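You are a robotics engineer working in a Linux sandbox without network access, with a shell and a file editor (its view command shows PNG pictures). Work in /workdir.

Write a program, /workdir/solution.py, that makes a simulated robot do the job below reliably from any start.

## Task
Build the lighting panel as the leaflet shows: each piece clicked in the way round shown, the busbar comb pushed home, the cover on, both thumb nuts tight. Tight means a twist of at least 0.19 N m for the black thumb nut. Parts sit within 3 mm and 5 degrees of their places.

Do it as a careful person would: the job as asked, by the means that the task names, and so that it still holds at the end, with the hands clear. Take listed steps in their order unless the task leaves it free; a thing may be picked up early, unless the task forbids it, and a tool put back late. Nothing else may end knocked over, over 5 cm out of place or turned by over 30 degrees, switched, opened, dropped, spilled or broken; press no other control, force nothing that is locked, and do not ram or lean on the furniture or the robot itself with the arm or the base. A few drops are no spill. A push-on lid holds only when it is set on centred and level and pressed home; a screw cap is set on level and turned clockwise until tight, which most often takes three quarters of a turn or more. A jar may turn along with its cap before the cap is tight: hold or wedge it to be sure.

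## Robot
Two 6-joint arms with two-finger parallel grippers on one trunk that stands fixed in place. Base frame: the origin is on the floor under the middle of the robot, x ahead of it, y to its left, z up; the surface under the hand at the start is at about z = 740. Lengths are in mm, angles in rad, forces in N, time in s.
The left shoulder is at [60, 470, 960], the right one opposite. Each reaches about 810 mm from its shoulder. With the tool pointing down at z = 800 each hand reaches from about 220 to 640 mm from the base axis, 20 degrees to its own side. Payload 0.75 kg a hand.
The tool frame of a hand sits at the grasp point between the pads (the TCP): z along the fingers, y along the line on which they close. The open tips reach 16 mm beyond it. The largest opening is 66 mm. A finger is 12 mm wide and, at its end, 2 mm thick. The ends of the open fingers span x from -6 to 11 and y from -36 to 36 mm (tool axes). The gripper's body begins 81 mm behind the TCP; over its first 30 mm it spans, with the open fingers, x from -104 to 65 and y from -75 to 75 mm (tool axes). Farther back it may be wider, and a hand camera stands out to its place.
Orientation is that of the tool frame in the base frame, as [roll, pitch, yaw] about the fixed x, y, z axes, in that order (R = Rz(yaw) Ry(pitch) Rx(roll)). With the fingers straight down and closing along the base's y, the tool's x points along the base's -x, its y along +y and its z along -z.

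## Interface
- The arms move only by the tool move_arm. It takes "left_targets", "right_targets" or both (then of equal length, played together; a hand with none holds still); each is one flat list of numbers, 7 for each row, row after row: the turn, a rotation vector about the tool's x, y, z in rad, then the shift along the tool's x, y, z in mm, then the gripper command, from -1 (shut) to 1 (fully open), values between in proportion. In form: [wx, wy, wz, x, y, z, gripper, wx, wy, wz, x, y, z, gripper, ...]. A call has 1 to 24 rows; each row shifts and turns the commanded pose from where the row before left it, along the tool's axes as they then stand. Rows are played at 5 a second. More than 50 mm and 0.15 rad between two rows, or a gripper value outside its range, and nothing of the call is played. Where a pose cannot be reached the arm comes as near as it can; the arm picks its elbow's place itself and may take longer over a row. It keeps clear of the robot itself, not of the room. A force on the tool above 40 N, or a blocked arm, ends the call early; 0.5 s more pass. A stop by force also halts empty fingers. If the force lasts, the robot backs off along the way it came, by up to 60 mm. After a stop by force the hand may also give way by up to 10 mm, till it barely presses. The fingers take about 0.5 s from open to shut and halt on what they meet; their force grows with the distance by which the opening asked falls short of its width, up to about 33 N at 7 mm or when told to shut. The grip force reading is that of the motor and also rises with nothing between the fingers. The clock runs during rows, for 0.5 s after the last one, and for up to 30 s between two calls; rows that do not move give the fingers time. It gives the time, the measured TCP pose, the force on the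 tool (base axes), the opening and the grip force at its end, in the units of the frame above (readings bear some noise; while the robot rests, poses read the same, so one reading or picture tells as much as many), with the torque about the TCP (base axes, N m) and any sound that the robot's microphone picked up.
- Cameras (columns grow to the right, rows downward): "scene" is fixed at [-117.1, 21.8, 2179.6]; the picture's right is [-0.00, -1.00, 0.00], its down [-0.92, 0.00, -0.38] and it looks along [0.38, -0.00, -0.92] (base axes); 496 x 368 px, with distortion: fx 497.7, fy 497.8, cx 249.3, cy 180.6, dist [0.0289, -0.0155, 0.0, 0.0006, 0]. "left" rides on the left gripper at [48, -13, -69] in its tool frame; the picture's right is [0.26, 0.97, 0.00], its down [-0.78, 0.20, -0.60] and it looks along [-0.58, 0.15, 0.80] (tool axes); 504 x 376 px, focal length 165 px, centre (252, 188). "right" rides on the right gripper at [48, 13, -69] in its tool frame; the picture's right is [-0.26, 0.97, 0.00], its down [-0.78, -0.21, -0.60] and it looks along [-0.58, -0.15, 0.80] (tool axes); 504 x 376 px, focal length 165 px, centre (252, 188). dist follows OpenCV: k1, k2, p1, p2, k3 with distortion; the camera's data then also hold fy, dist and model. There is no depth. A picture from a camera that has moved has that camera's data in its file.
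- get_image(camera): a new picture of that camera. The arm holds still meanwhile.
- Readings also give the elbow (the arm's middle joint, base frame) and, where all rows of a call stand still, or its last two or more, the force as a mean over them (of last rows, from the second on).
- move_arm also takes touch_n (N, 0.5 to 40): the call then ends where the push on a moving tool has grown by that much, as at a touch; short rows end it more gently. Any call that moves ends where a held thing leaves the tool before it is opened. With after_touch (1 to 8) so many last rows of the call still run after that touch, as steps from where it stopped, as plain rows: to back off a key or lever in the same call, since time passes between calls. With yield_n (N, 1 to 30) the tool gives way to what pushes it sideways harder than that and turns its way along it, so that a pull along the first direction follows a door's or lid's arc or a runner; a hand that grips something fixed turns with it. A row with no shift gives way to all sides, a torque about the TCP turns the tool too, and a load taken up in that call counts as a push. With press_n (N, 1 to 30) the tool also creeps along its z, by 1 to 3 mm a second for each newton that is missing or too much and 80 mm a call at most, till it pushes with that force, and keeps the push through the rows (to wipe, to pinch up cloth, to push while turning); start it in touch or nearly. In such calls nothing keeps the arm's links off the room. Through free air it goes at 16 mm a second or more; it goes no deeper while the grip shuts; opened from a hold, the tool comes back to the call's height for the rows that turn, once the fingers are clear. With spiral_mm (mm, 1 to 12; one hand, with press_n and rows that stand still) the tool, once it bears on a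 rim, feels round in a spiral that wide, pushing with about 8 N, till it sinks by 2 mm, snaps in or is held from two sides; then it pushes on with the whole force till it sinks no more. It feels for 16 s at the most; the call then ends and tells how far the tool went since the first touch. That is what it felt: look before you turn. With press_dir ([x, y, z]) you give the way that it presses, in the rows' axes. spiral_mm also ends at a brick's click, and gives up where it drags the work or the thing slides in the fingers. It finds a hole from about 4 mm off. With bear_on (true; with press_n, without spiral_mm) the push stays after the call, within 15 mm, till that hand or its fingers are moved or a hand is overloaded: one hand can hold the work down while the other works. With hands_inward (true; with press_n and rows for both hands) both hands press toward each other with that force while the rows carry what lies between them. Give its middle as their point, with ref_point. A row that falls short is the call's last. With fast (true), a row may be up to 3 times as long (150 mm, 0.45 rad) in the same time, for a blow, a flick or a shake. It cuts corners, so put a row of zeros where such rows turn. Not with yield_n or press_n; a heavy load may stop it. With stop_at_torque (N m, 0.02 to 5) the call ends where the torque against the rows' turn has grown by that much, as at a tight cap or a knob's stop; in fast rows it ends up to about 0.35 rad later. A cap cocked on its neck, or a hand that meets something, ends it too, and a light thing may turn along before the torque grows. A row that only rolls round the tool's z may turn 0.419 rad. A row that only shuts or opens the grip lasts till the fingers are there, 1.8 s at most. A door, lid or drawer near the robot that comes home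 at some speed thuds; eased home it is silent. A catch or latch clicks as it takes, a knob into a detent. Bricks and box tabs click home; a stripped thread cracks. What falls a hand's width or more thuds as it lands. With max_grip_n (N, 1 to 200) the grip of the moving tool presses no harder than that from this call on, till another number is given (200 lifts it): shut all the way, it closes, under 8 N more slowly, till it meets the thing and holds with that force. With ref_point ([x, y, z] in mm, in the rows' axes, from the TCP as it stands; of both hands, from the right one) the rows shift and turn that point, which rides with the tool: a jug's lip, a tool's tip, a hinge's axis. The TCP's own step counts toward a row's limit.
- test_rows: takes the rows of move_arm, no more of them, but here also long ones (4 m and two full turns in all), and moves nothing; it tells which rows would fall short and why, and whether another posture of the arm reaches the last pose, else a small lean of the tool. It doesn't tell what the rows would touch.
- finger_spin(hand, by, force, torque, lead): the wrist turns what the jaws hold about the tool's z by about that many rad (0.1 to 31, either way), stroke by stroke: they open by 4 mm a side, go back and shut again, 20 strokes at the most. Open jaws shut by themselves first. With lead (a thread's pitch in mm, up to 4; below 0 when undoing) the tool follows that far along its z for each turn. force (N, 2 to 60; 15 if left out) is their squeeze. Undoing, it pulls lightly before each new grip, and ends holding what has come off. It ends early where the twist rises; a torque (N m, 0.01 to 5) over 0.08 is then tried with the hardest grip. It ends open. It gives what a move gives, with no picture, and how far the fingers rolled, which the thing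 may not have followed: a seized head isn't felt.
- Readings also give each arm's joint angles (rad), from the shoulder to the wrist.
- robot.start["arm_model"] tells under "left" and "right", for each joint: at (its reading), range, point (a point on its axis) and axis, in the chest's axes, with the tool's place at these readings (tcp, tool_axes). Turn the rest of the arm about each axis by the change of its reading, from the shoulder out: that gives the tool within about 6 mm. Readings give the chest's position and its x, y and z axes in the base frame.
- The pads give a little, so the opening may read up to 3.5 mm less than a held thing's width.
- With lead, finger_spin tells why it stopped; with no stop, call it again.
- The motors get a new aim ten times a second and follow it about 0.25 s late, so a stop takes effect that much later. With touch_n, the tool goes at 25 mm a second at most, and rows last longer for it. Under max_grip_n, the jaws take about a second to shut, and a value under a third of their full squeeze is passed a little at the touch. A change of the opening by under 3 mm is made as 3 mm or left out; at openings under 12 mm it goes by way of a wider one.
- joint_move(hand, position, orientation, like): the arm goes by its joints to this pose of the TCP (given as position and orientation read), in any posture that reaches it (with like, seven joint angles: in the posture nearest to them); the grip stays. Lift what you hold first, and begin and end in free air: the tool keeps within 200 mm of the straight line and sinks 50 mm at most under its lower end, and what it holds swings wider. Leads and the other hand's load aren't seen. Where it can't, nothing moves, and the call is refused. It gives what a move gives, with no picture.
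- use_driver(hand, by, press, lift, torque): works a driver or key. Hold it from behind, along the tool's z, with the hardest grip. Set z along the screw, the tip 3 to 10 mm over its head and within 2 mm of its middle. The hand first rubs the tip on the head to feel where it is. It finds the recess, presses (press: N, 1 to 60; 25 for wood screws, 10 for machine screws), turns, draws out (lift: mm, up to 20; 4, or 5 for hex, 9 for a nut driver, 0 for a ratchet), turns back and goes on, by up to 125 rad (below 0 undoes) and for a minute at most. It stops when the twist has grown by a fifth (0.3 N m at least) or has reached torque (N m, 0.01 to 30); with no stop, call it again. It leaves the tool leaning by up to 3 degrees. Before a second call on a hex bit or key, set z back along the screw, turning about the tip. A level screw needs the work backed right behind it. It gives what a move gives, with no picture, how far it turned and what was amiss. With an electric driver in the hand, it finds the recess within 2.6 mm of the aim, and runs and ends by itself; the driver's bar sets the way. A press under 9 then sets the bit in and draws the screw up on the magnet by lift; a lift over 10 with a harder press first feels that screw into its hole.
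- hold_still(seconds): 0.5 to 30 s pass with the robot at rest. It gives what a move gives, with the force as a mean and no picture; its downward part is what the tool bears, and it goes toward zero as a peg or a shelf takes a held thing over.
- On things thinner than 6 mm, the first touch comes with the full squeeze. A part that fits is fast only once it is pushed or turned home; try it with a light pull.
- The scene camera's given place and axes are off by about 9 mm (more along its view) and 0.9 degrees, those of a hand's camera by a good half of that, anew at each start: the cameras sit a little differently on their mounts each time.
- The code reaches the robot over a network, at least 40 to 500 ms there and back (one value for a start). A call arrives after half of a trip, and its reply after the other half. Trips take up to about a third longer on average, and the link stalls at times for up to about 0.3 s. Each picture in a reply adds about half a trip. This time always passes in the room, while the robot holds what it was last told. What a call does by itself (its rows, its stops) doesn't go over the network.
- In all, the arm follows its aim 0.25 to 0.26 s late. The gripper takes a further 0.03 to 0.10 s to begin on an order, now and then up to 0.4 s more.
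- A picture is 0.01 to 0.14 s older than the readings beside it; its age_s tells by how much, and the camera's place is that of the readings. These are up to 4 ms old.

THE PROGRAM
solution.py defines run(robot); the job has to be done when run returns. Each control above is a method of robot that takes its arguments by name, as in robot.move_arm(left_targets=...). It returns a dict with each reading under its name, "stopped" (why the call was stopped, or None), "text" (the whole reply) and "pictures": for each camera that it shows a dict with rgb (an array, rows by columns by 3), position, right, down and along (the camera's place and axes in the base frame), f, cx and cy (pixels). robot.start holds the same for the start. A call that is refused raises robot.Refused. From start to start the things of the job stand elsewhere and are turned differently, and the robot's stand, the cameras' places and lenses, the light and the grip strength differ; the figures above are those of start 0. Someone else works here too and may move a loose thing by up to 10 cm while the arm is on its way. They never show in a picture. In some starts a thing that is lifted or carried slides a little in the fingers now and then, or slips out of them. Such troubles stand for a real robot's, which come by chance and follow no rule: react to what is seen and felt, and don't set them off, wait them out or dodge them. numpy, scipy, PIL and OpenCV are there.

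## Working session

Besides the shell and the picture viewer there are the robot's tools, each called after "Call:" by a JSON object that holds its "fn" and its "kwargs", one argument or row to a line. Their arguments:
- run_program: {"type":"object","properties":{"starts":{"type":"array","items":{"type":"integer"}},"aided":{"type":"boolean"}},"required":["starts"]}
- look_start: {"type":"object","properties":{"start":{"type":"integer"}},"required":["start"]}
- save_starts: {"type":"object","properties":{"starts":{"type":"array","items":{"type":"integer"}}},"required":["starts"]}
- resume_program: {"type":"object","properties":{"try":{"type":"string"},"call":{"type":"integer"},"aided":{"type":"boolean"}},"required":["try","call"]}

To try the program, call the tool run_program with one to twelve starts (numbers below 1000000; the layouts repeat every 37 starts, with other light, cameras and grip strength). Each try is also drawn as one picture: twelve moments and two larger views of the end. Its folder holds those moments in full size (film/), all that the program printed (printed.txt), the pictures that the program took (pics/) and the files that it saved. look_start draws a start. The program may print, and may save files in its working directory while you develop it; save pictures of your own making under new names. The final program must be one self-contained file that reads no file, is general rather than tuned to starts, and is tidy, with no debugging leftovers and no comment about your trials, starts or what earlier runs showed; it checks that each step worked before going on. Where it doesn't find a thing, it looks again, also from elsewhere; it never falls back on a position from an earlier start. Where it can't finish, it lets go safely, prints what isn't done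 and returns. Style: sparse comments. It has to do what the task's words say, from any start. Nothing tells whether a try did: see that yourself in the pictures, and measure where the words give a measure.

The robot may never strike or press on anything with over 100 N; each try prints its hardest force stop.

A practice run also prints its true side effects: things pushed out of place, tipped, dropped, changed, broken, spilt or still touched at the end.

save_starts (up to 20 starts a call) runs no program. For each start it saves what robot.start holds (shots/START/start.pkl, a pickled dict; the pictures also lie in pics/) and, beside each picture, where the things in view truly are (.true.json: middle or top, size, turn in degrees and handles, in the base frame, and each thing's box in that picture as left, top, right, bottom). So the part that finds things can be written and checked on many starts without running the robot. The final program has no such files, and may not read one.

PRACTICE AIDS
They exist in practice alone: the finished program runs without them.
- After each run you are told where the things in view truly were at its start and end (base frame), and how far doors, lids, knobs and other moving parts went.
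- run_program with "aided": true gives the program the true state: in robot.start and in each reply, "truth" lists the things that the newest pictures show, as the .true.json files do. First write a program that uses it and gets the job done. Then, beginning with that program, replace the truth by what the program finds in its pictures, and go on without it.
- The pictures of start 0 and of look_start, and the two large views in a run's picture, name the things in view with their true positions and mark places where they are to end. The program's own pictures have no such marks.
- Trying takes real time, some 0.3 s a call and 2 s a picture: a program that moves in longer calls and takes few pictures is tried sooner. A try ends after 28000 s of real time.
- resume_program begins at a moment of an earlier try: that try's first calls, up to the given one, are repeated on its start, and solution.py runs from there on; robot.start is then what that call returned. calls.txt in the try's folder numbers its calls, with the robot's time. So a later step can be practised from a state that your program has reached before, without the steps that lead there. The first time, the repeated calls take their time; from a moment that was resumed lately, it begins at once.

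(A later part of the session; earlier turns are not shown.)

Call:
{"fn": "run_program", "kwargs": {
  "starts": [1,2,3,4,6,7,9,10],
  "aided": true
}}

```text
start 1: the program ran to its end; ended at 606 s after 225 calls; force stops 0; side effects: none; picture: runs/042_start1/film.png
truly, at the start (base frame, mm): busbar comb middle [287.0, 54.0, 748.0], turned -98.0 degrees; white panel cover middle [357.0, 440.0, 766.0], turned 91.0 degrees; blue neutral bar middle [564.0, 581.0, 748.0], turned 64.0 degrees; green earth bar middle [697.0, 365.0, 748.0], turned 134.0 degrees; red main switch middle [557.0, -158.0, 758.0], turned -10.0 degrees; black earth leakage trip middle [277.0, 204.0, 758.0], turned 171.0 degrees; green breaker middle [327.0, -190.0, 778.0], turned -93.0 degrees; green breaker middle [431.0, -82.0, 778.0], turned -76.0 degrees; yellow breaker middle [340.0, -274.0, 778.0], turned -102.0 degrees; blue breaker middle [316.0, -128.0, 778.0], turned -80.0 degrees; blue breaker middle [442.0, -232.0, 778.0], turned -99.0 degrees; grey time switch middle [405.0, -362.0, 758.0], turned 116.0 degrees; white blanking piece middle [587.0, -384.0, 749.0], turned 47.0 degrees; black end stop middle [576.0, 97.0, 745.0], turned 23.0 degrees; black thumb nut middle [340.0, -79.0, 748.0], turned 8.0 degrees; black thumb nut middle [259.0, -266.0, 748.0], turned -69.0 degrees
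truly, at the end (base frame, mm): busbar comb middle [287.0, 54.0, 748.0], turned -98.0 degrees; white panel cover middle [357.0, 440.0, 766.0], turned 91.0 degrees; blue neutral bar middle [495.0, 183.0, 756.0], turned 90.0 degrees; green earth bar middle [495.0, 67.0, 756.0], turned 90.0 degrees; red main switch middle [396.0, 45.0, 778.0], turned 132.0 degrees; black earth leakage trip middle [277.0, 204.0, 758.0], turned 171.0 degrees; green breaker middle [327.0, -190.0, 778.0], turned -93.0 degrees; green breaker middle [431.0, -82.0, 778.0], turned -76.0 degrees; yellow breaker middle [340.0, -274.0, 778.0], turned -102.0 degrees; blue breaker middle [316.0, -128.0, 778.0], turned -80.0 degrees; blue breaker middle [442.0, -232.0, 778.0], turned -99.0 degrees; grey time switch middle [405.0, -362.0, 758.0], turned 116.0 degrees; white blanking piece middle [587.0, -384.0, 749.0], turned 47.0 degrees; black end stop middle [576.0, 97.0, 745.0], turned 23.0 degrees; black thumb nut middle [340.0, -79.0, 748.0], turned 8.0 degrees; black thumb nut middle [259.0, -266.0, 748.0], turned -69.0 degrees
TROUBLE the left arm was stopped: stopped in row 5 (left hand): the held thing left the tool; the commanded pose is now the measured one 212
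FAILED ~~~~^^^^^^^^^^^
. File "/workdir/core.py", line 1292, in travel
.   arm.follow(way)
.   ~~~~~~~~~~^^^^^
. File "/workdir/core.py", line 836, in follow
.   self.play(self.commanded(aims), **options)
.   ~~~~~~~~~^^^^^^^^^^^^^^^^^^^^^^^^^^^^^^^^^
. File "/workdir/core.py", line 811, in play
.   raise Trouble('the %s arm was stopped: %s' % (self.hand, why))
core.Trouble: the left arm was stopped: stopped in row 5 (left hand): the held thing left the tool; the commanded pose is now the measured one

step 2 call 225 cpu 151 wall 675 MB 454

start 2: the program ran to its end; ended at 2455 s after 1173 calls; force stops 0; side effects: none; picture: runs/042_start2/film.png
truly, at the start (base frame, mm): busbar comb middle [279.0, 20.0, 748.0], turned 77.0 degrees; white panel cover middle [391.0, 489.0, 766.0], turned -89.0 degrees; blue neutral bar middle [724.0, 515.0, 748.0], turned 78.0 degrees; green earth bar middle [601.0, 327.0, 748.0], turned 102.0 degrees; red main switch middle [576.0, -67.0, 758.0], turned -77.0 degrees; black earth leakage trip middle [330.0, -104.0, 778.0], turned -93.0 degrees; green breaker middle [317.0, -206.0, 778.0], turned -104.0 degrees; green breaker middle [456.0, -101.0, 778.0], turned -93.0 degrees; yellow breaker middle [382.0, -293.0, 778.0], turned -81.0 degrees; blue breaker middle [414.0, -54.0, 778.0], turned -96.0 degrees; blue breaker middle [441.0, -224.0, 778.0], turned -95.0 degrees; grey time switch middle [585.0, 58.0, 758.0], turned -154.0 degrees; white blanking piece middle [608.0, -368.0, 749.0], turned 170.0 degrees; black end stop middle [556.0, -270.0, 745.0], turned -34.0 degrees; black thumb nut middle [677.0, -219.0, 748.0], turned 21.0 degrees; black thumb nut middle [283.0, -349.0, 748.0],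 turned 66.0 degrees
truly, at the end (base frame, mm): white panel cover middle [424.0, 124.0, 790.0], turned -90.0 degrees; red main switch middle [425.0, 215.0, 784.0], turned -90.0 degrees; black earth leakage trip middle [425.0, 179.0, 784.0], turned -90.0 degrees; green breaker middle [425.0, 134.0, 784.0], turned -90.0 degrees; green breaker middle [425.0, 152.0, 784.0], turned -90.0 degrees; yellow breaker middle [425.0, 116.0, 784.0], turned -90.0 degrees; blue breaker middle [425.0, 98.0, 784.0], turned -90.0 degrees; blue breaker middle [425.0, 80.0, 784.0], turned -90.0 degrees; grey time switch middle [425.0, 53.0, 782.0], turned -90.0 degrees; white blanking piece middle [425.0, 26.0, 779.0], turned -90.0 degrees; black thumb nut middle [425.0, -4.0, 808.0], turned 65.0 degrees; black thumb nut middle [425.0, 254.0, 802.0], turned -114.0 degrees
TROUBLE the nut is not on its stud 1080
TROUBLE the black thumb nut is not as it was 1082
FAILED Traceback (most recent call last):
. File "solution.py", line 12, in run
.   F.advance(); save(F.bench,'_%d'%F.step); nv=dump_views(nv)
.   ~~~~~~~~~^^
. File "/workdir/core.py", line 2079, in advance
.   plan = self.plan(kind, at, failures)
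. File "/workdir/core.py", line 1953, in plan
.   raise Trouble('found no way to bring the %s' % kind.name)
core.Trouble: found no way to bring the black thumb nut

step 15 call 1173 cpu 198 wall 1442 MB 453

start 3: the program ran to its end; ended at 860 s after 396 calls; force stops 0; side effects: none; picture: runs/042_start3/film.png
truly, at the start (base frame, mm): busbar comb middle [261.0, 43.0, 748.0], turned 89.0 degrees; white panel cover middle [411.0, 541.0, 766.0], turned 6.0 degrees; blue neutral bar middle [320.0, 327.0, 748.0], turned -60.0 degrees; green earth bar middle [707.0, 422.0, 748.0], turned -88.0 degrees; red main switch middle [572.0, -200.0, 758.0], turned 112.0 degrees; black earth leakage trip middle [520.0, -374.0, 758.0], turned 28.0 degrees; green breaker middle [435.0, -131.0, 778.0], turned -88.0 degrees; green breaker middle [420.0, -78.0, 778.0], turned -106.0 degrees; yellow breaker middle [338.0, -249.0, 778.0], turned -77.0 degrees; blue breaker middle [320.0, -150.0, 778.0], turned -100.0 degrees; blue breaker middle [422.0, -181.0, 778.0], turned -73.0 degrees; grey time switch middle [603.0, -18.0, 758.0], turned 1.0 degrees; white blanking piece middle [707.0, -284.0, 749.0], turned -36.0 degrees; black end stop middle [323.0, -71.0, 745.0], turned 26.0 degrees; black thumb nut middle [533.0, -102.0, 748.0], turned 122.0 degrees; black thumb nut middle [437.0, -253.0, 748.0], turned 153.0 degrees
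truly, at the end (base frame, mm): busbar comb middle [261.0, 43.0, 748.0], turned 89.0 degrees; white panel cover middle [411.0, 541.0, 766.0], turned 6.0 degrees; blue neutral bar middle [495.0, 183.0, 756.0], turned -90.0 degrees; green earth bar middle [495.0, 67.0, 756.0], turned -90.0 degrees; red main switch middle [425.0, 215.0, 784.0], turned -90.0 degrees; black earth leakage trip middle [425.0, 179.0, 784.0], turned -90.0 degrees; green breaker middle [425.0, 134.0, 784.0], turned -90.0 degrees; green breaker middle [425.0, 152.0, 784.0], turned -90.0 degrees; yellow breaker middle [425.0, 116.0, 784.0], turned -90.0 degrees; blue breaker middle [425.0, 98.0, 784.0], turned -90.0 degrees; blue breaker middle [425.0, 80.0, 784.0], turned -90.0 degrees; grey time switch middle [603.0, -18.0, 758.0], turned 1.0 degrees; white blanking piece middle [707.0, -284.0, 749.0], turned -36.0 degrees; black end stop middle [323.0, -71.0, 745.0], turned 26.0 degrees; black thumb nut middle [533.0, -102.0, 748.0], turned 122.0 degrees; black thumb nut middle [437.0, -253.0, 748.0], turned 153.0 degrees
FAILED Traceback (most recent call last):
. File "solution.py", line 12, in run
.   F.advance(); save(F.bench,'_%d'%F.step); nv=dump_views(nv)
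.   ~~~~~~~~~^^
. File "/workdir/core.py", line 2079, in advance
.   plan = self.plan(kind, at, failures)
. File "/workdir/core.py", line 1953, in plan
.   raise Trouble('found no way to bring the %s' % kind.name)
core.Trouble: found no way to bring the grey time switch

step 9 call 396 cpu 86 wall 673 MB 453

start 4: the program ran to its end; ended at 790 s after 224 calls; force stops 0; side effects: lb neutral is still touched; picture: runs/042_start4/film.png
truly, at the start (base frame, mm): busbar comb middle [289.0, -66.0, 748.0], turned 130.0 degrees; white panel cover middle [385.0, 343.0, 766.0], turned -176.0 degrees; blue neutral bar middle [734.0, 329.0, 748.0], turned 138.0 degrees; green earth bar middle [620.0, 272.0, 748.0], turned 177.0 degrees; red main switch middle [467.0, -375.0, 758.0], turned -137.0 degrees; black earth leakage trip middle [330.0, -439.0, 758.0], turned 30.0 degrees; green breaker middle [303.0, -247.0, 778.0], turned -87.0 degrees; green breaker middle [432.0, -154.0, 778.0], turned -77.0 degrees; yellow breaker middle [325.0, -305.0, 778.0], turned -84.0 degrees; blue breaker middle [282.0, -160.0, 778.0], turned -68.0 degrees; blue breaker middle [434.0, -230.0, 778.0], turned -98.0 degrees; grey time switch middle [580.0, -116.0, 758.0], turned 157.0 degrees; white blanking piece middle [540.0, -251.0, 749.0], turned -163.0 degrees; black end stop middle [577.0, -451.0, 745.0], turned -59.0 degrees; black thumb nut middle [609.0, -214.0, 748.0], turned 26.0 degrees; black thumb nut middle [674.0, -282.0, 748.0], turned -174.0 degrees
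truly, at the end (base frame, mm): busbar comb middle [289.0, -66.0, 748.0], turned 130.0 degrees; white panel cover middle [385.0, 343.0, 766.0], turned -176.0 degrees; blue neutral bar middle [494.0, 135.0, 765.0], turned 90.0 degrees; green earth bar middle [620.0, 272.0, 748.0], turned 177.0 degrees; red main switch middle [467.0, -375.0, 758.0], turned -137.0 degrees; black earth leakage trip middle [330.0, -439.0, 758.0], turned 30.0 degrees; green breaker middle [303.0, -247.0, 778.0], turned -87.0 degrees; green breaker middle [432.0, -154.0, 778.0], turned -77.0 degrees; yellow breaker middle [325.0, -305.0, 778.0], turned -84.0 degrees; blue breaker middle [282.0, -160.0, 778.0], turned -68.0 degrees; blue breaker middle [434.0, -230.0, 778.0], turned -98.0 degrees; grey time switch middle [580.0, -116.0, 758.0], turned 157.0 degrees; white blanking piece middle [540.0, -251.0, 749.0], turned -163.0 degrees; black end stop middle [577.0, -451.0, 745.0], turned -59.0 degrees; black thumb nut middle [609.0, -214.0, 748.0], turned 26.0 degrees; black thumb nut middle [674.0, -282.0, 748.0], turned -174.0 degrees
TROUBLE the left arm was stopped: stopped in row 5 (left hand): the held thing left the tool; the commanded pose is now the measured one 128
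TROUBLE the left arm was stopped: stopped in row 5 (left hand): the held thing left the tool; the commanded pose is now the measured one 183
TROUBLE the blue neutral bar slipped out of the fingers 224
FAILED Traceback (most recent call last):
. File "solution.py", line 12, in run
.   F.advance(); save(F.bench,'_%d'%F.step); nv=dump_views(nv)
.   ~~~~~~~~~^^
. File "/workdir/core.py", line 2094, in advance
.   raise Trouble('the %s could not be fitted' % kind.name)
core.Trouble: the blue neutral bar could not be fitted

step 0 call 224 cpu 251 wall 800 MB 453

start 6: the program ran to its end; ended at 1380 s after 430 calls; force stops 0; side effects: lb trip is still touched; picture: runs/042_start6/film.png
truly, at the start (base frame, mm): busbar comb middle [580.0, 85.0, 748.0], turned 110.0 degrees; white panel cover middle [411.0, 467.0, 766.0], turned 83.0 degrees; blue neutral bar middle [583.0, 395.0, 748.0], turned -31.0 degrees; green earth bar middle [690.0, 445.0, 748.0], turned -154.0 degrees; red main switch middle [479.0, -265.0, 778.0], turned -79.0 degrees; black earth leakage trip middle [455.0, -366.0, 758.0], turned -81.0 degrees; green breaker middle [340.0, -194.0, 778.0], turned -85.0 degrees; green breaker middle [450.0, -114.0, 778.0], turned -85.0 degrees; yellow breaker middle [312.0, -254.0, 778.0], turned -93.0 degrees; blue breaker middle [351.0, -103.0, 778.0], turned -97.0 degrees; blue breaker middle [463.0, -200.0, 778.0], turned -106.0 degrees; grey time switch middle [572.0, -99.0, 758.0], turned -53.0 degrees; white blanking piece middle [265.0, -333.0, 749.0], turned 67.0 degrees; black end stop middle [663.0, -304.0, 745.0], turned 84.0 degrees; black thumb nut middle [369.0, -325.0, 748.0], turned -138.0 degrees; black thumb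 nut middle [695.0, -171.0, 748.0], turned -137.0 degrees
truly, at the end (base frame, mm): busbar comb middle [580.0, 85.0, 748.0], turned 110.0 degrees; white panel cover middle [411.0, 467.0, 766.0], turned 83.0 degrees; blue neutral bar middle [495.0, 183.0, 756.0], turned 90.0 degrees; green earth bar middle [495.0, 67.0, 756.0], turned 90.0 degrees; red main switch middle [425.0, 215.0, 784.0], turned -90.0 degrees; black earth leakage trip middle [452.0, -367.0, 782.0], turned 20.0 degrees; green breaker middle [340.0, -194.0, 778.0], turned -85.0 degrees; green breaker middle [450.0, -114.0, 778.0], turned -85.0 degrees; yellow breaker middle [312.0, -254.0, 778.0], turned -93.0 degrees; blue breaker middle [351.0, -103.0, 778.0], turned -97.0 degrees; blue breaker middle [463.0, -200.0, 778.0], turned -106.0 degrees; grey time switch middle [572.0, -99.0, 758.0], turned -53.0 degrees; white blanking piece middle [265.0, -333.0, 749.0], turned 67.0 degrees; black end stop middle [663.0, -304.0, 745.0], turned 84.0 degrees; black thumb nut middle [369.0, -325.0, 748.0], turned -138.0 degrees; black thumb nut middle [695.0, -171.0, 748.0], turned -137.0 degrees
TROUBLE the left arm was stopped: stopped in row 5 (left hand): the held thing left the tool; the commanded pose is now the measured one 148
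TROUBLE the fingers missed the green earth bar 302
TROUBLE the green earth bar is not as it was 305
TROUBLE the black earth leakage trip was mistaken 430
FAILED Traceback (most recent call last):
. File "solution.py", line 12, in run
.   F.advance(); save(F.bench,'_%d'%F.step); nv=dump_views(nv)
.   ~~~~~~~~~^^
. File "/workdir/core.py", line 2079, in advance
.   plan = self.plan(kind, at, failures)
. File "/workdir/core.py", line 1953, in plan
.   raise Trouble('found no way to bring the %s' % kind.name)
core.Trouble: found no way to bring the black earth leakage trip

step 3 call 430 cpu 259 wall 1012 MB 449

start 7: the program ran to its end; ended at 430 s after 149 calls; force stops 0; side effects: none; picture: runs/042_start7/film.png
truly, at the start (base frame, mm): busbar comb middle [274.0, 94.0, 748.0], turned -100.0 degrees; white panel cover middle [381.0, 429.0, 766.0], turned -101.0 degrees; blue neutral bar middle [612.0, 94.0, 748.0], turned 84.0 degrees; green earth bar middle [583.0, 235.0, 748.0], turned -26.0 degrees; red main switch middle [701.0, -463.0, 758.0], turned -39.0 degrees; black earth leakage trip middle [669.0, -269.0, 758.0], turned -132.0 degrees; green breaker middle [315.0, -307.0, 778.0], turned -85.0 degrees; green breaker middle [544.0, -197.0, 778.0], turned -70.0 degrees; yellow breaker middle [400.0, -380.0, 778.0], turned -79.0 degrees; blue breaker middle [301.0, -260.0, 778.0], turned -100.0 degrees; blue breaker middle [484.0, -283.0, 778.0], turned -117.0 degrees; grey time switch middle [334.0, -178.0, 758.0], turned -12.0 degrees; white blanking piece middle [498.0, -374.0, 749.0], turned 8.0 degrees; black end stop middle [583.0, -59.0, 745.0], turned -146.0 degrees; black thumb nut middle [603.0, -430.0, 748.0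], turned -83.0 degrees; black thumb nut middle [287.0, -416.0, 748.0], turned 49.0 degrees
truly, at the end (base frame, mm): busbar comb middle [274.0, 94.0, 748.0], turned -100.0 degrees; white panel cover middle [381.0, 429.0, 766.0], turned -101.0 degrees; blue neutral bar middle [495.0, 83.0, 756.0], turned 90.0 degrees; green earth bar middle [495.0, -33.0, 756.0], turned -90.0 degrees; red main switch middle [701.0, -463.0, 758.0], turned -39.0 degrees; black earth leakage trip middle [669.0, -269.0, 758.0], turned -132.0 degrees; green breaker middle [315.0, -307.0, 778.0], turned -85.0 degrees; green breaker middle [544.0, -197.0, 778.0], turned -70.0 degrees; yellow breaker middle [400.0, -380.0, 778.0], turned -79.0 degrees; blue breaker middle [301.0, -260.0, 778.0], turned -100.0 degrees; blue breaker middle [484.0, -283.0, 778.0], turned -117.0 degrees; grey time switch middle [334.0, -178.0, 758.0], turned -12.0 degrees; white blanking piece middle [498.0, -374.0, 749.0], turned 8.0 degrees; black end stop middle [583.0, -59.0, 745.0], turned -146.0 degrees; black thumb nut middle [603.0, -430.0, 748.0], turned -83.0 degrees; black thumb nut middle [287.0, -416.0, 748.0], turned 49.0 degrees
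FAILED Traceback (most recent call last):
. File "solution.py", line 12, in run
.   F.advance(); save(F.bench,'_%d'%F.step); nv=dump_views(nv)
.   ~~~~~~~~~^^
. File "/workdir/core.py", line 2079, in advance
.   plan = self.plan(kind, at, failures)
. File "/workdir/core.py", line 1953, in plan
.   raise Trouble('found no way to bring the %s' % kind.name)
core.Trouble: found no way to bring the red main switch

step 2 call 149 cpu 76 wall 416 MB 449

start 9: the program ran to its end; ended at 721 s after 258 calls; force stops 0; side effects: none; picture: runs/042_start9/film.png
truly, at the start (base frame, mm): busbar comb middle [278.0, 27.0, 748.0], turned 71.0 degrees; white panel cover middle [376.0, 348.0, 766.0], turned -84.0 degrees; blue neutral bar middle [610.0, 270.0, 748.0], turned 64.0 degrees; green earth bar middle [628.0, 384.0, 748.0], turned -59.0 degrees; red main switch middle [674.0, -344.0, 758.0], turned -116.0 degrees; black earth leakage trip middle [371.0, -452.0, 758.0], turned 110.0 degrees; green breaker middle [344.0, -312.0, 778.0], turned -97.0 degrees; green breaker middle [441.0, -222.0, 778.0], turned -55.0 degrees; yellow breaker middle [437.0, -365.0, 778.0], turned -97.0 degrees; blue breaker middle [325.0, -255.0, 778.0], turned -77.0 degrees; blue breaker middle [546.0, -326.0, 778.0], turned -71.0 degrees; grey time switch middle [586.0, 60.0, 758.0], turned 166.0 degrees; white blanking piece middle [495.0, -492.0, 749.0], turned -80.0 degrees; black end stop middle [594.0, -117.0, 745.0], turned 129.0 degrees; black thumb nut middle [530.0, -251.0, 748.0], turned -68.0 degrees; black thumb nut middle [585.0, -212.0, 748.0], turned 33.0 degrees
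truly, at the end (base frame, mm): busbar comb middle [278.0, 27.0, 748.0], turned 71.0 degrees; white panel cover middle [376.0, 348.0, 766.0], turned -84.0 degrees; blue neutral bar middle [495.0, 83.0, 756.0], turned -90.0 degrees; green earth bar middle [495.0, -33.0, 756.0], turned -90.0 degrees; red main switch middle [425.0, 115.0, 784.0], turned -90.0 degrees; black earth leakage trip middle [371.0, -452.0, 758.0], turned 110.0 degrees; green breaker middle [344.0, -312.0, 778.0], turned -97.0 degrees; green breaker middle [441.0, -222.0, 778.0], turned -55.0 degrees; yellow breaker middle [437.0, -365.0, 778.0], turned -97.0 degrees; blue breaker middle [325.0, -255.0, 778.0], turned -77.0 degrees; blue breaker middle [546.0, -326.0, 778.0], turned -71.0 degrees; grey time switch middle [586.0, 60.0, 758.0], turned 166.0 degrees; white blanking piece middle [495.0, -492.0, 749.0], turned -80.0 degrees; black end stop middle [594.0, -117.0, 745.0], turned 129.0 degrees; black thumb nut middle [530.0, -251.0, 748.0], turned -68.0 degrees; black thumb nut middle [585.0, -212.0, 748.0], turned 33.0 degrees
FAILED Traceback (most recent call last):
. File "solution.py", line 12, in run
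.   F.advance(); save(F.bench,'_%d'%F.step); nv=dump_views(nv)
.   ~~~~~~~~~^^
. File "/workdir/core.py", line 2079, in advance
.   plan = self.plan(kind, at, failures)
. File "/workdir/core.py", line 1953, in plan
.   raise Trouble('found no way to bring the %s' % kind.name)
core.Trouble: found no way to bring the black earth leakage trip

step 3 call 258 cpu 177 wall 744 MB 449

start 10: the program ran to its end; ended at 1092 s after 410 calls; force stops 0; side effects: none; picture: runs/042_start10/film.png
truly, at the start (base frame, mm): busbar comb middle [326.0, 42.0, 748.0], turned 94.0 degrees; white panel cover middle [411.0, 410.0, 766.0], turned -104.0 degrees; blue neutral bar middle [612.0, 252.0, 748.0], turned -67.0 degrees; green earth bar middle [644.0, 382.0, 748.0], turned -81.0 degrees; red main switch middle [492.0, -153.0, 758.0], turned 103.0 degrees; black earth leakage trip middle [666.0, -293.0, 758.0], turned 168.0 degrees; green breaker middle [376.0, -245.0, 778.0], turned -97.0 degrees; green breaker middle [496.0, -107.0, 778.0], turned -85.0 degrees; yellow breaker middle [464.0, -318.0, 778.0], turned -57.0 degrees; blue breaker middle [350.0, -171.0, 778.0], turned -79.0 degrees; blue breaker middle [484.0, -234.0, 778.0], turned -83.0 degrees; grey time switch middle [662.0, -124.0, 758.0], turned -77.0 degrees; white blanking piece middle [445.0, -428.0, 749.0], turned 1.0 degrees; black end stop middle [344.0, -334.0, 745.0], turned -174.0 degrees; black thumb nut middle [311.0, -413.0, 748.0], turned 125.0 degrees; black thumb nut middle [582.0, -234.0, 748.0], turned 139.0 degrees
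truly, at the end (base frame, mm): busbar comb middle [326.0, 42.0, 748.0], turned 94.0 degrees; white panel cover middle [411.0, 410.0, 766.0], turned -104.0 degrees; blue neutral bar middle [545.0, 133.0, 756.0], turned -90.0 degrees; green earth bar middle [545.0, 17.0, 756.0], turned -90.0 degrees; red main switch middle [475.0, 165.0, 784.0], turned -90.0 degrees; black earth leakage trip middle [475.0, 129.0, 784.0], turned -90.0 degrees; green breaker middle [388.0, -308.0, 754.0], turned -175.0 degrees; green breaker middle [509.0, -85.0, 765.0], turned -90.0 degrees; yellow breaker middle [464.0, -318.0, 778.0], turned -57.0 degrees; blue breaker middle [356.0, -227.0, 749.0], turned 104.0 degrees; blue breaker middle [484.0, -234.0, 778.0], turned -83.0 degrees; grey time switch middle [662.0, -124.0, 758.0], turned -77.0 degrees; white blanking piece middle [445.0, -428.0, 749.0], turned 1.0 degrees; black end stop middle [342.0, -339.0, 745.0], turned 46.0 degrees; black thumb nut middle [582.0, -234.0, 748.0], turned 139.0 degrees; leaflet middle [807.0, 164.0, 873.0], turned -84.0 degrees
TROUBLE no room to set the black earth leakage trip down 334
TROUBLE the green breaker is not as it was 410
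FAILED Traceback (most recent call last):
. File "solution.py", line 12, in run
.   F.advance(); save(F.bench,'_%d'%F.step); nv=dump_views(nv)
.   ~~~~~~~~~^^
. File "/workdir/core.py", line 2079, in advance
.   plan = self.plan(kind, at, failures)
. File "/workdir/core.py", line 1953, in plan
.   raise Trouble('found no way to bring the %s' % kind.name)
core.Trouble: found no way to bring the green breaker

step 4 call 410 cpu 259 wall 944 MB 453
```

```bash
cd /workdir
for s in 1 4 6; do echo "#### $s"; grep -v -e '   hover' -e '   nudged' -e '   bear' -e '   panel' runs/042_start$s/log.txt | grep -v '^\.' | cut -c1-150 | head -48; done
```

```text
#### 1
   forget white blanking piece [ 313.3 -187.1  774. ]
  16 things, shift [-2.19  2.23  0.13], bad []
 == step 0 blue neutral bar call 62 view 0 cpu 108
  takeL passR passL fitL 327 cost 9.82 call 62 tilt 0.0 room 73.42
   look 0.57 0.77 0.92 [-1.5  2.3 -1.9 -0.  -0.1 -0.3] inf
   in [ 0.1  0.4  0.  -0.1 -0.1 -0.1] width 25.1 26.0
   held 0.7 0.72 [ 0.  -0.4 -1.6 -0.9 -0.8 -0. ] 25.1 inf
  passR passL fitL 231 cost 9.06 call 71 tilt 37.76 room 68.37
   held 0.66 0.66 [ 0.1 -0.1  0.1  0.1 -0.3  0.3] 25.1 inf
   in [ 0.4  0.2  0.3 -0.3  0.2  0.1] width 25.1 26.0
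   held 0.38 0.4 [-0.1  1.2  1.4  0.7 -0.3  0.4] 25.1 inf
  passL fitL 139 cost 5.0 call 85 tilt 45.11 room 61.18
   held 0.46 0.46 [-0.1 -0.1  0.1  0.   0.7 -0.7] 25.1 inf
   in [ 0.1 -0.5  1.2  0.  -0.  -0.6] width 15.1 16.0
   held 0.39 0.39 [-0.6 -1.8 -0.3  1.1 -0.5  0.5] 15.0 inf
  fitL 384 cost 0.1 call 100 tilt 1.61 room 79.14
   held 0.44 0.45 [ 0.   0.2 -2.7  0.8 -0.1 -0.1] 15.0 inf
   held 0.48 0.48 [ 0.6 -0.2 -0.3 -0.7 -2.7 -0.3] 15.0 inf
 == step 1 green earth bar call 119 view 8 cpu 111
  takeL passR passL fitL 241 cost 10.56 call 119 tilt 15.0 room 21.88
   look 0.63 0.77 1.0 [ 1.5 -1.3 -2.1  0.1  0.1 -0.4] inf
   in [ 0.9 -0.2  0.9 -0.1  0.   0.1] width 25.1 26.0
   held 0.61 0.59 [ 0.5 -0.6 -0.1  0.6 -1.1 -0.4] 25.1 inf
  passR passL fitL 343 cost 9.39 call 129 tilt 44.88 room 58.74
   held 0.55 0.57 [-0.1 -0.1 -0.4  0.3  0.3 -0.3] 25.1 inf
   in [ 1.5  0.6  1.2  0.2 -0.4  0.4] width 25.1 26.0
   held 0.54 0.54 [-0.2  2.5 -1.9  0.1  1.8 -0.5] 25.1 inf
  passL fitL 141 cost 5.27 call 144 tilt 50.3 room 57.45
   held 0.38 0.39 [-0.3 -0.1  0.3  0.6 -1.2  0.4] 25.1 inf
   in [-0.2 -0.4  0.3  0.  -0.2 -0.2] width 15.0 16.0
   held 0.44 0.45 [ 0.4 -2.2  0.4  0.7 -0.2 -0.3] 15.0 inf
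  fitL 384 cost 0.39 call 157 tilt 10.64 room 38.62
   held 0.49 0.5 [-0.3  0.7 -3.1  0.7  1.2 -0. ] 15.0 inf
   held 0.52 0.53 [-0.  -0.   0.1 -0.1 -0.   0. ] 15.0 inf
 == step 2 red main switch call 173 view 16 cpu 115
  takeR passL setL takeL fitL 216 cost 9.65 call 173 tilt 15.0 room 73.91
   look 0.81 0.76 0.99 [-0.7  0.9 -0.8  0.   0.2 -0.2] 268.57
   in [-0.   0.1  0.3 -0.4  0.2  0.1] width 43.4 44.0
   held 0.68 0.68 [-0.2  0.4 -0.1 -0.3  0.4  0.3] 43.4 955.7
  passL setL takeL fitL 155 cost 7.97 call 183 tilt 48.86 room 56.35
   held 0.49 0.49 [ 0.1  0.   0.  -0.2 -0.   0. ] 43.4 1521.35
   in [-0.4  0.6 -1.  -0.1  0.1 -0.2] width 35.1 35.8
   held 0.47 0.47 [-0.8 -1.1 -1.1  0.  -1.   0.2] 35.1 3075.28
  setL takeL fitL 258 cost 3.39 call 195 tilt 28.97 room 84.72
   held 0.31 0.31 [ 0.1 -0.5 -0.3 -0.8  0.1  0.6] 35.1 5708.98
   down 5 [ 0.4  0.7 -2.3  0.2  0.4 -0.1] [-6.8  0.7  3.9]
  takeL fitL 40 cost 0.02 call 205 tilt 0.0 room 89.03
   look 0.49 0.45 1.0 [-0.2  0.7 -1.9  0.1  0.3 -0.5] 7123.92
#### 4
   forget busbar comb [265.9 -39.2 748.3]
  15 things, shift [-2.25 -5.12  0.13], bad [('busbar comb', 'busbar comb', array([-21.,  32.,   0.])), ('red main switch', 'grey time switch', array(
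 == step 0 blue neutral bar call 116 view 0 cpu 186
  takeL passR passL fitL 237 cost 10.81 call 116 tilt 30.0 room 15.48
   look 0.52 0.69 1.0 [-0.2 -0.2  0.5  0.1 -0.  -0.6] inf
   in [-0.6 -1.1 -1.3  0.1  0.3 -1. ] width 25.2 26.0
   held 0.62 0.62 [ 1.6 -0.9 -0.5 -0.   0.8  0.6] 25.2 inf
  passR passL fitL 337 cost 9.22 call 127 tilt 37.64 room 65.02
TROUBLE the left arm was stopped: stopped in row 5 (left hand): the held thing left the tool; the commanded pose is now the measured one 128
   forget blue neutral bar [733.7 318.1 888.4]
   forget busbar comb [265.3 -40.9 748.3]
  takeL passR passL fitL 237 cost 10.66 call 170 tilt 30.0 room 21.38
   look 0.52 0.71 1.0 [ 0.2  0.2  0.5  0.1 -0.1  0. ] inf
   in [ 0.3 -2.6  0.4  0.  -0.  -0.8] width 24.8 26.0
   held 0.61 0.62 [ 0.9 -1.4 -1.1  0.2  0.7 -1.1] 24.8 inf
  passR passL fitL 343 cost 9.23 call 182 tilt 52.8 room 53.9
TROUBLE the left arm was stopped: stopped in row 5 (left hand): the held thing left the tool; the commanded pose is now the measured one 183
   forget blue neutral bar [727.  326.2 889. ]
  takeL passR passL fitL 237 cost 10.61 call 187 tilt 30.0 room 26.62
   look 0.52 0.72 1.0 [ 0.7  0.4  0.8  0.1 -0.1 -0.4] inf
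   in [-0.7  0.2 -0.5 -0.1  0.1 -0.3] width 25.2 26.0
   held 0.61 0.61 [ 0.8 -0.4 -0.6  0.2  0.9  0.4] 25.2 inf
  passR passL fitL 339 cost 9.27 call 195 tilt 45.37 room 57.36
   held 0.58 0.63 [-0.3 -0.3 -0.5 -0.4  2.2 -0.5] 25.2 inf
   in [ 0.6 -0.3 -0.2 -0.7 -0.1  0. ] width 25.2 26.0
   held 0.63 0.63 [-0.2  1.  -1.3  0.2  0.2  0.2] 25.2 inf
  passL fitL 141 cost 4.92 call 209 tilt 49.47 room 61.38
   held 0.58 0.58 [-0.4 -0.1  0.5  0.1 -0.5 -0.4] 25.2 inf
   in [ 0.3 -0.2  0.6 -0.1  0.1  0.1] width 15.1 16.0
   held 0.46 0.46 [ 0.1 -1.2 -0.5  1.3 -0.8  0.4] 15.1 inf
  fitL 384 cost 0.21 call 223 tilt 10.94 room 64.07
TROUBLE the blue neutral bar slipped out of the fingers 224
   forget blue neutral bar [496.5 126.7 774.7]
FAILED Traceback (most recent call last):
core.Trouble: the blue neutral bar could not be fitted

step 0 call 224 cpu 251 wall 800 MB 453
#### 6
  15 things, shift [-2.71 -3.1   0.28], bad [('red main switch', 'yellow breaker', array([-3., 10.,  0.])), ('black earth leakage trip', 'grey time sw
 == step 0 blue neutral bar call 135 view 0 cpu 172
  takeL passR passL fitL 325 cost 9.86 call 135 tilt 0.0 room 88.96
   look 0.48 0.73 1.0 [ 0.1 -0.8 -0.9  0.1  0.2 -0.2] inf
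   in [ 0.2  0.3  0.8 -0.1  0.7  0. ] width 25.0 26.0
   held 0.61 0.62 [ 0.3 -0.6 -1.1  0.8  0.1 -0.5] 25.0 inf
  passR passL fitL 227 cost 9.1 call 147 tilt 44.95 room 60.28
TROUBLE the left arm was stopped: stopped in row 5 (left hand): the held thing left the tool; the commanded pose is now the measured one 148
   forget blue neutral bar [558.8 268.7 807. ]
  takeL passR passL fitL 245 cost 9.89 call 232 tilt 0.0 room 47.4
   look 0.56 0.78 1.0 [ 0.  -0.3 -1.1  0.   0.1 -0.1] inf
   in [ 0.5 -0.3  1.   0.3  1.1  0.1] width 25.0 26.0
   held 0.6 0.61 [-0.4 -0.  -0.7 -0.2  0.2 -0.2] 25.0 inf
  passR passL fitL 347 cost 9.09 call 244 tilt 45.53 room 58.97
   held 0.61 0.66 [-0.5  0.5 -2.  -2.5  3.3 -2.4] 25.0 inf
   in [-0.1 -0.1  0.1 -0.3  0.1 -0.5] width 25.4 26.0
   held 0.56 0.57 [ 0.2  0.4  1.2  2.2 -0.7  0.5] 25.2 inf
  passL fitL 137 cost 4.99 call 258 tilt 45.11 room 62.96
   held 0.59 0.58 [-0.  -0.   0.2 -0.2  0.4 -0.6] 25.2 inf
   in [-0.6  0.2 -0.1  0.1  0.   0.3] width 15.1 16.0
   held 0.36 0.36 [ 0.  -1.5  0.7  1.2 -0.4  1.2] 14.9 inf
  fitL 384 cost 0.15 call 271 tilt 1.47 room 77.72
   held 0.47 0.47 [-0.6  0.1  0.  -0.1  2.3 -0.1] 14.9 inf
   held 0.5 0.5 [ 0.   0.   0.  -0.  -0.1 -0. ] 14.9 inf
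 == step 1 green earth bar call 294 view 10 cpu 248
  takeL passR passL fitL 243 cost 10.52 call 294 tilt 15.0 room 33.77
   look 0.58 0.74 1.0 [-0.  -1.2 -1.7 -0.   0.2 -0. ] inf
   in [-0.7 -0.   0.3 -0.2  0.2  0.1] width 0.0 26.0
TROUBLE the fingers missed the green earth bar 302
  takeL passR passL fitL 241 cost 10.6 call 302 tilt 15.0 room 25.82
   forget green earth bar [692.1 438.5 748. ]
TROUBLE the green earth bar is not as it was 305
  takeL passR passL fitL 237 cost 10.74 call 307 tilt 30.0 room 44.12
   look 0.55 0.72 1.0 [-1.3 -0.1 -0.7 -0.   0.1 -0.3] inf
   in [-0.2  0.8 -0.2 -0.1 -0.2  0.1] width 25.0 26.0
   held 0.59 0.59 [ 0.9  0.6 -1.2 -0.4  1.3 -1. ] 25.0 inf
  passR passL fitL 337 cost 9.54 call 314 tilt 38.25 room 64.85
   held 0.63 0.64 [ 0.1 -0.2 -1.5  1.6  1.   0.5] 25.0 inf
   in [ 0.3  0.5  0.7 -0.1  0.  -0.4] width 25.0 26.0
   held 0.64 0.65 [-0.3  0.6 -0.6  0.4  1.4  0.6] 25.0 inf
  passL fitL 141 cost 5.26 call 331 tilt 49.37 room 54.16
   held 0.47 0.48 [-0.5  0.   0.5  0.9 -1.2  0.2] 25.0 inf
   in [-0.3  0.2 -0.8 -0.  -0.1  0.1] width 15.1 16.0
   held 0.47 0.47 [ 0.1 -1.9 -1.   0.1 -0.4 -1.2] 14.9 inf
  fitL 384 cost 0.44 call 345 tilt 10.65 room 35.25
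   held 0.52 0.53 [ 0.2  0.1  1.  -0.1 -0.1  0.1] 14.9 inf
   held 0.53 0.56 [-0.3 -0.1  0.4 -0.3  1.2  0.1] 14.9 inf
 == step 2 red main switch call 361 view 19 cpu 255
```

```bash
cd /workdir && wc -l src/*.py tools/*.py && cat build.sh && cat tools/driver.py
```

```text
    90 src/10_geom.py
   119 src/20_shape.py
   109 src/30_parts.py
   212 src/40_view.py
    96 src/45_hand.py
   281 src/50_arm.py
   103 src/60_sight.py
   183 src/65_find.py
   239 src/70_bench.py
   223 src/80_plan.py
   165 src/90_job.py
   315 src/92_fit.py
    20 tools/aims.py
    39 tools/base0.py
     9 tools/base2.py
     9 tools/bases.py
    18 tools/body.py
    16 tools/body2.py
    16 tools/body3.py
     8 tools/calls.py
    13 tools/comb2.py
    18 tools/crop.py
    11 tools/ctl.py
    16 tools/det1.py
    14 tools/det2.py
    32 tools/det3.py
    29 tools/dial.py
    15 tools/driver.py
     2 tools/ed.py
    10 tools/feat.py
    32 tools/fing0.py
    87 tools/fing1.py
    23 tools/fit2.py
    25 tools/fit3.py
    19 tools/fit4.py
    11 tools/fitbase.py
    28 tools/fitparts.py
    30 tools/gt.py
     5 tools/hue.py
    23 tools/lag.py
    18 tools/lag2.py
    17 tools/lag3.py
    15 tools/lead.py
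    12 tools/leaf.py
    11 tools/leaf2.py
    15 tools/leaf3.py
     9 tools/mklay.py
    11 tools/mont.py
    18 tools/nut1.py
    16 tools/plan1.py
    37 tools/plan2.py
    20 tools/plan3.py
    20 tools/plot.py
   103 tools/pm.py
     8 tools/pv.py
    10 tools/rel.py
    26 tools/resid.py
     7 tools/shots.py
    17 tools/stiff.py
    19 tools/stiff2.py
    15 tools/stop1.py
    10 tools/t1.py
    13 tools/t2.py
     8 tools/up.py
     7 tools/views.py
    15 tools/z1.py
     7 tools/z2.py
    30 tools/z3.py
     9 tools/z4.py
    11 tools/z5.py
    15 tools/z6.py
  3262 total
#!/bin/bash
cd /workdir; cat src/*.py > core.py
import sys; sys.path.insert(0,'/workdir')
from core import *
from devlog import *
import resource
FROM=(None,0); UNTIL=16; BUDGET=2300; LIMIT[0]=3
def run(robot):
    robot=Logged(robot,BUDGET); Tee(); F=fitter(robot,*FROM); nv=0; t0=time.time()
    try:
        if not F.bench.used: F.bench.take_stock(); save(F.bench); print(' ',compare(F.bench,truth(robot.start)))
        while F.step<UNTIL:
            print(' == step',F.step,STEPS[F.step][0].name,'call',robot.n,'view',nv,'cpu %.0f'%time.process_time())
            F.advance(); save(F.bench,'_%d'%F.step); nv=dump_views(nv)
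        F.bench.park()
    except Exception: print('FAILED',traceback.format_exc()[-500:].replace('\n ','\n.'))
    dump_views(nv); print('step',F.step,'call',robot.n,'cpu %.0f'%time.process_time(),'wall %.0f'%(time.time()-t0),'MB',resource.getrusage(0).ru_maxrss//1000)
```

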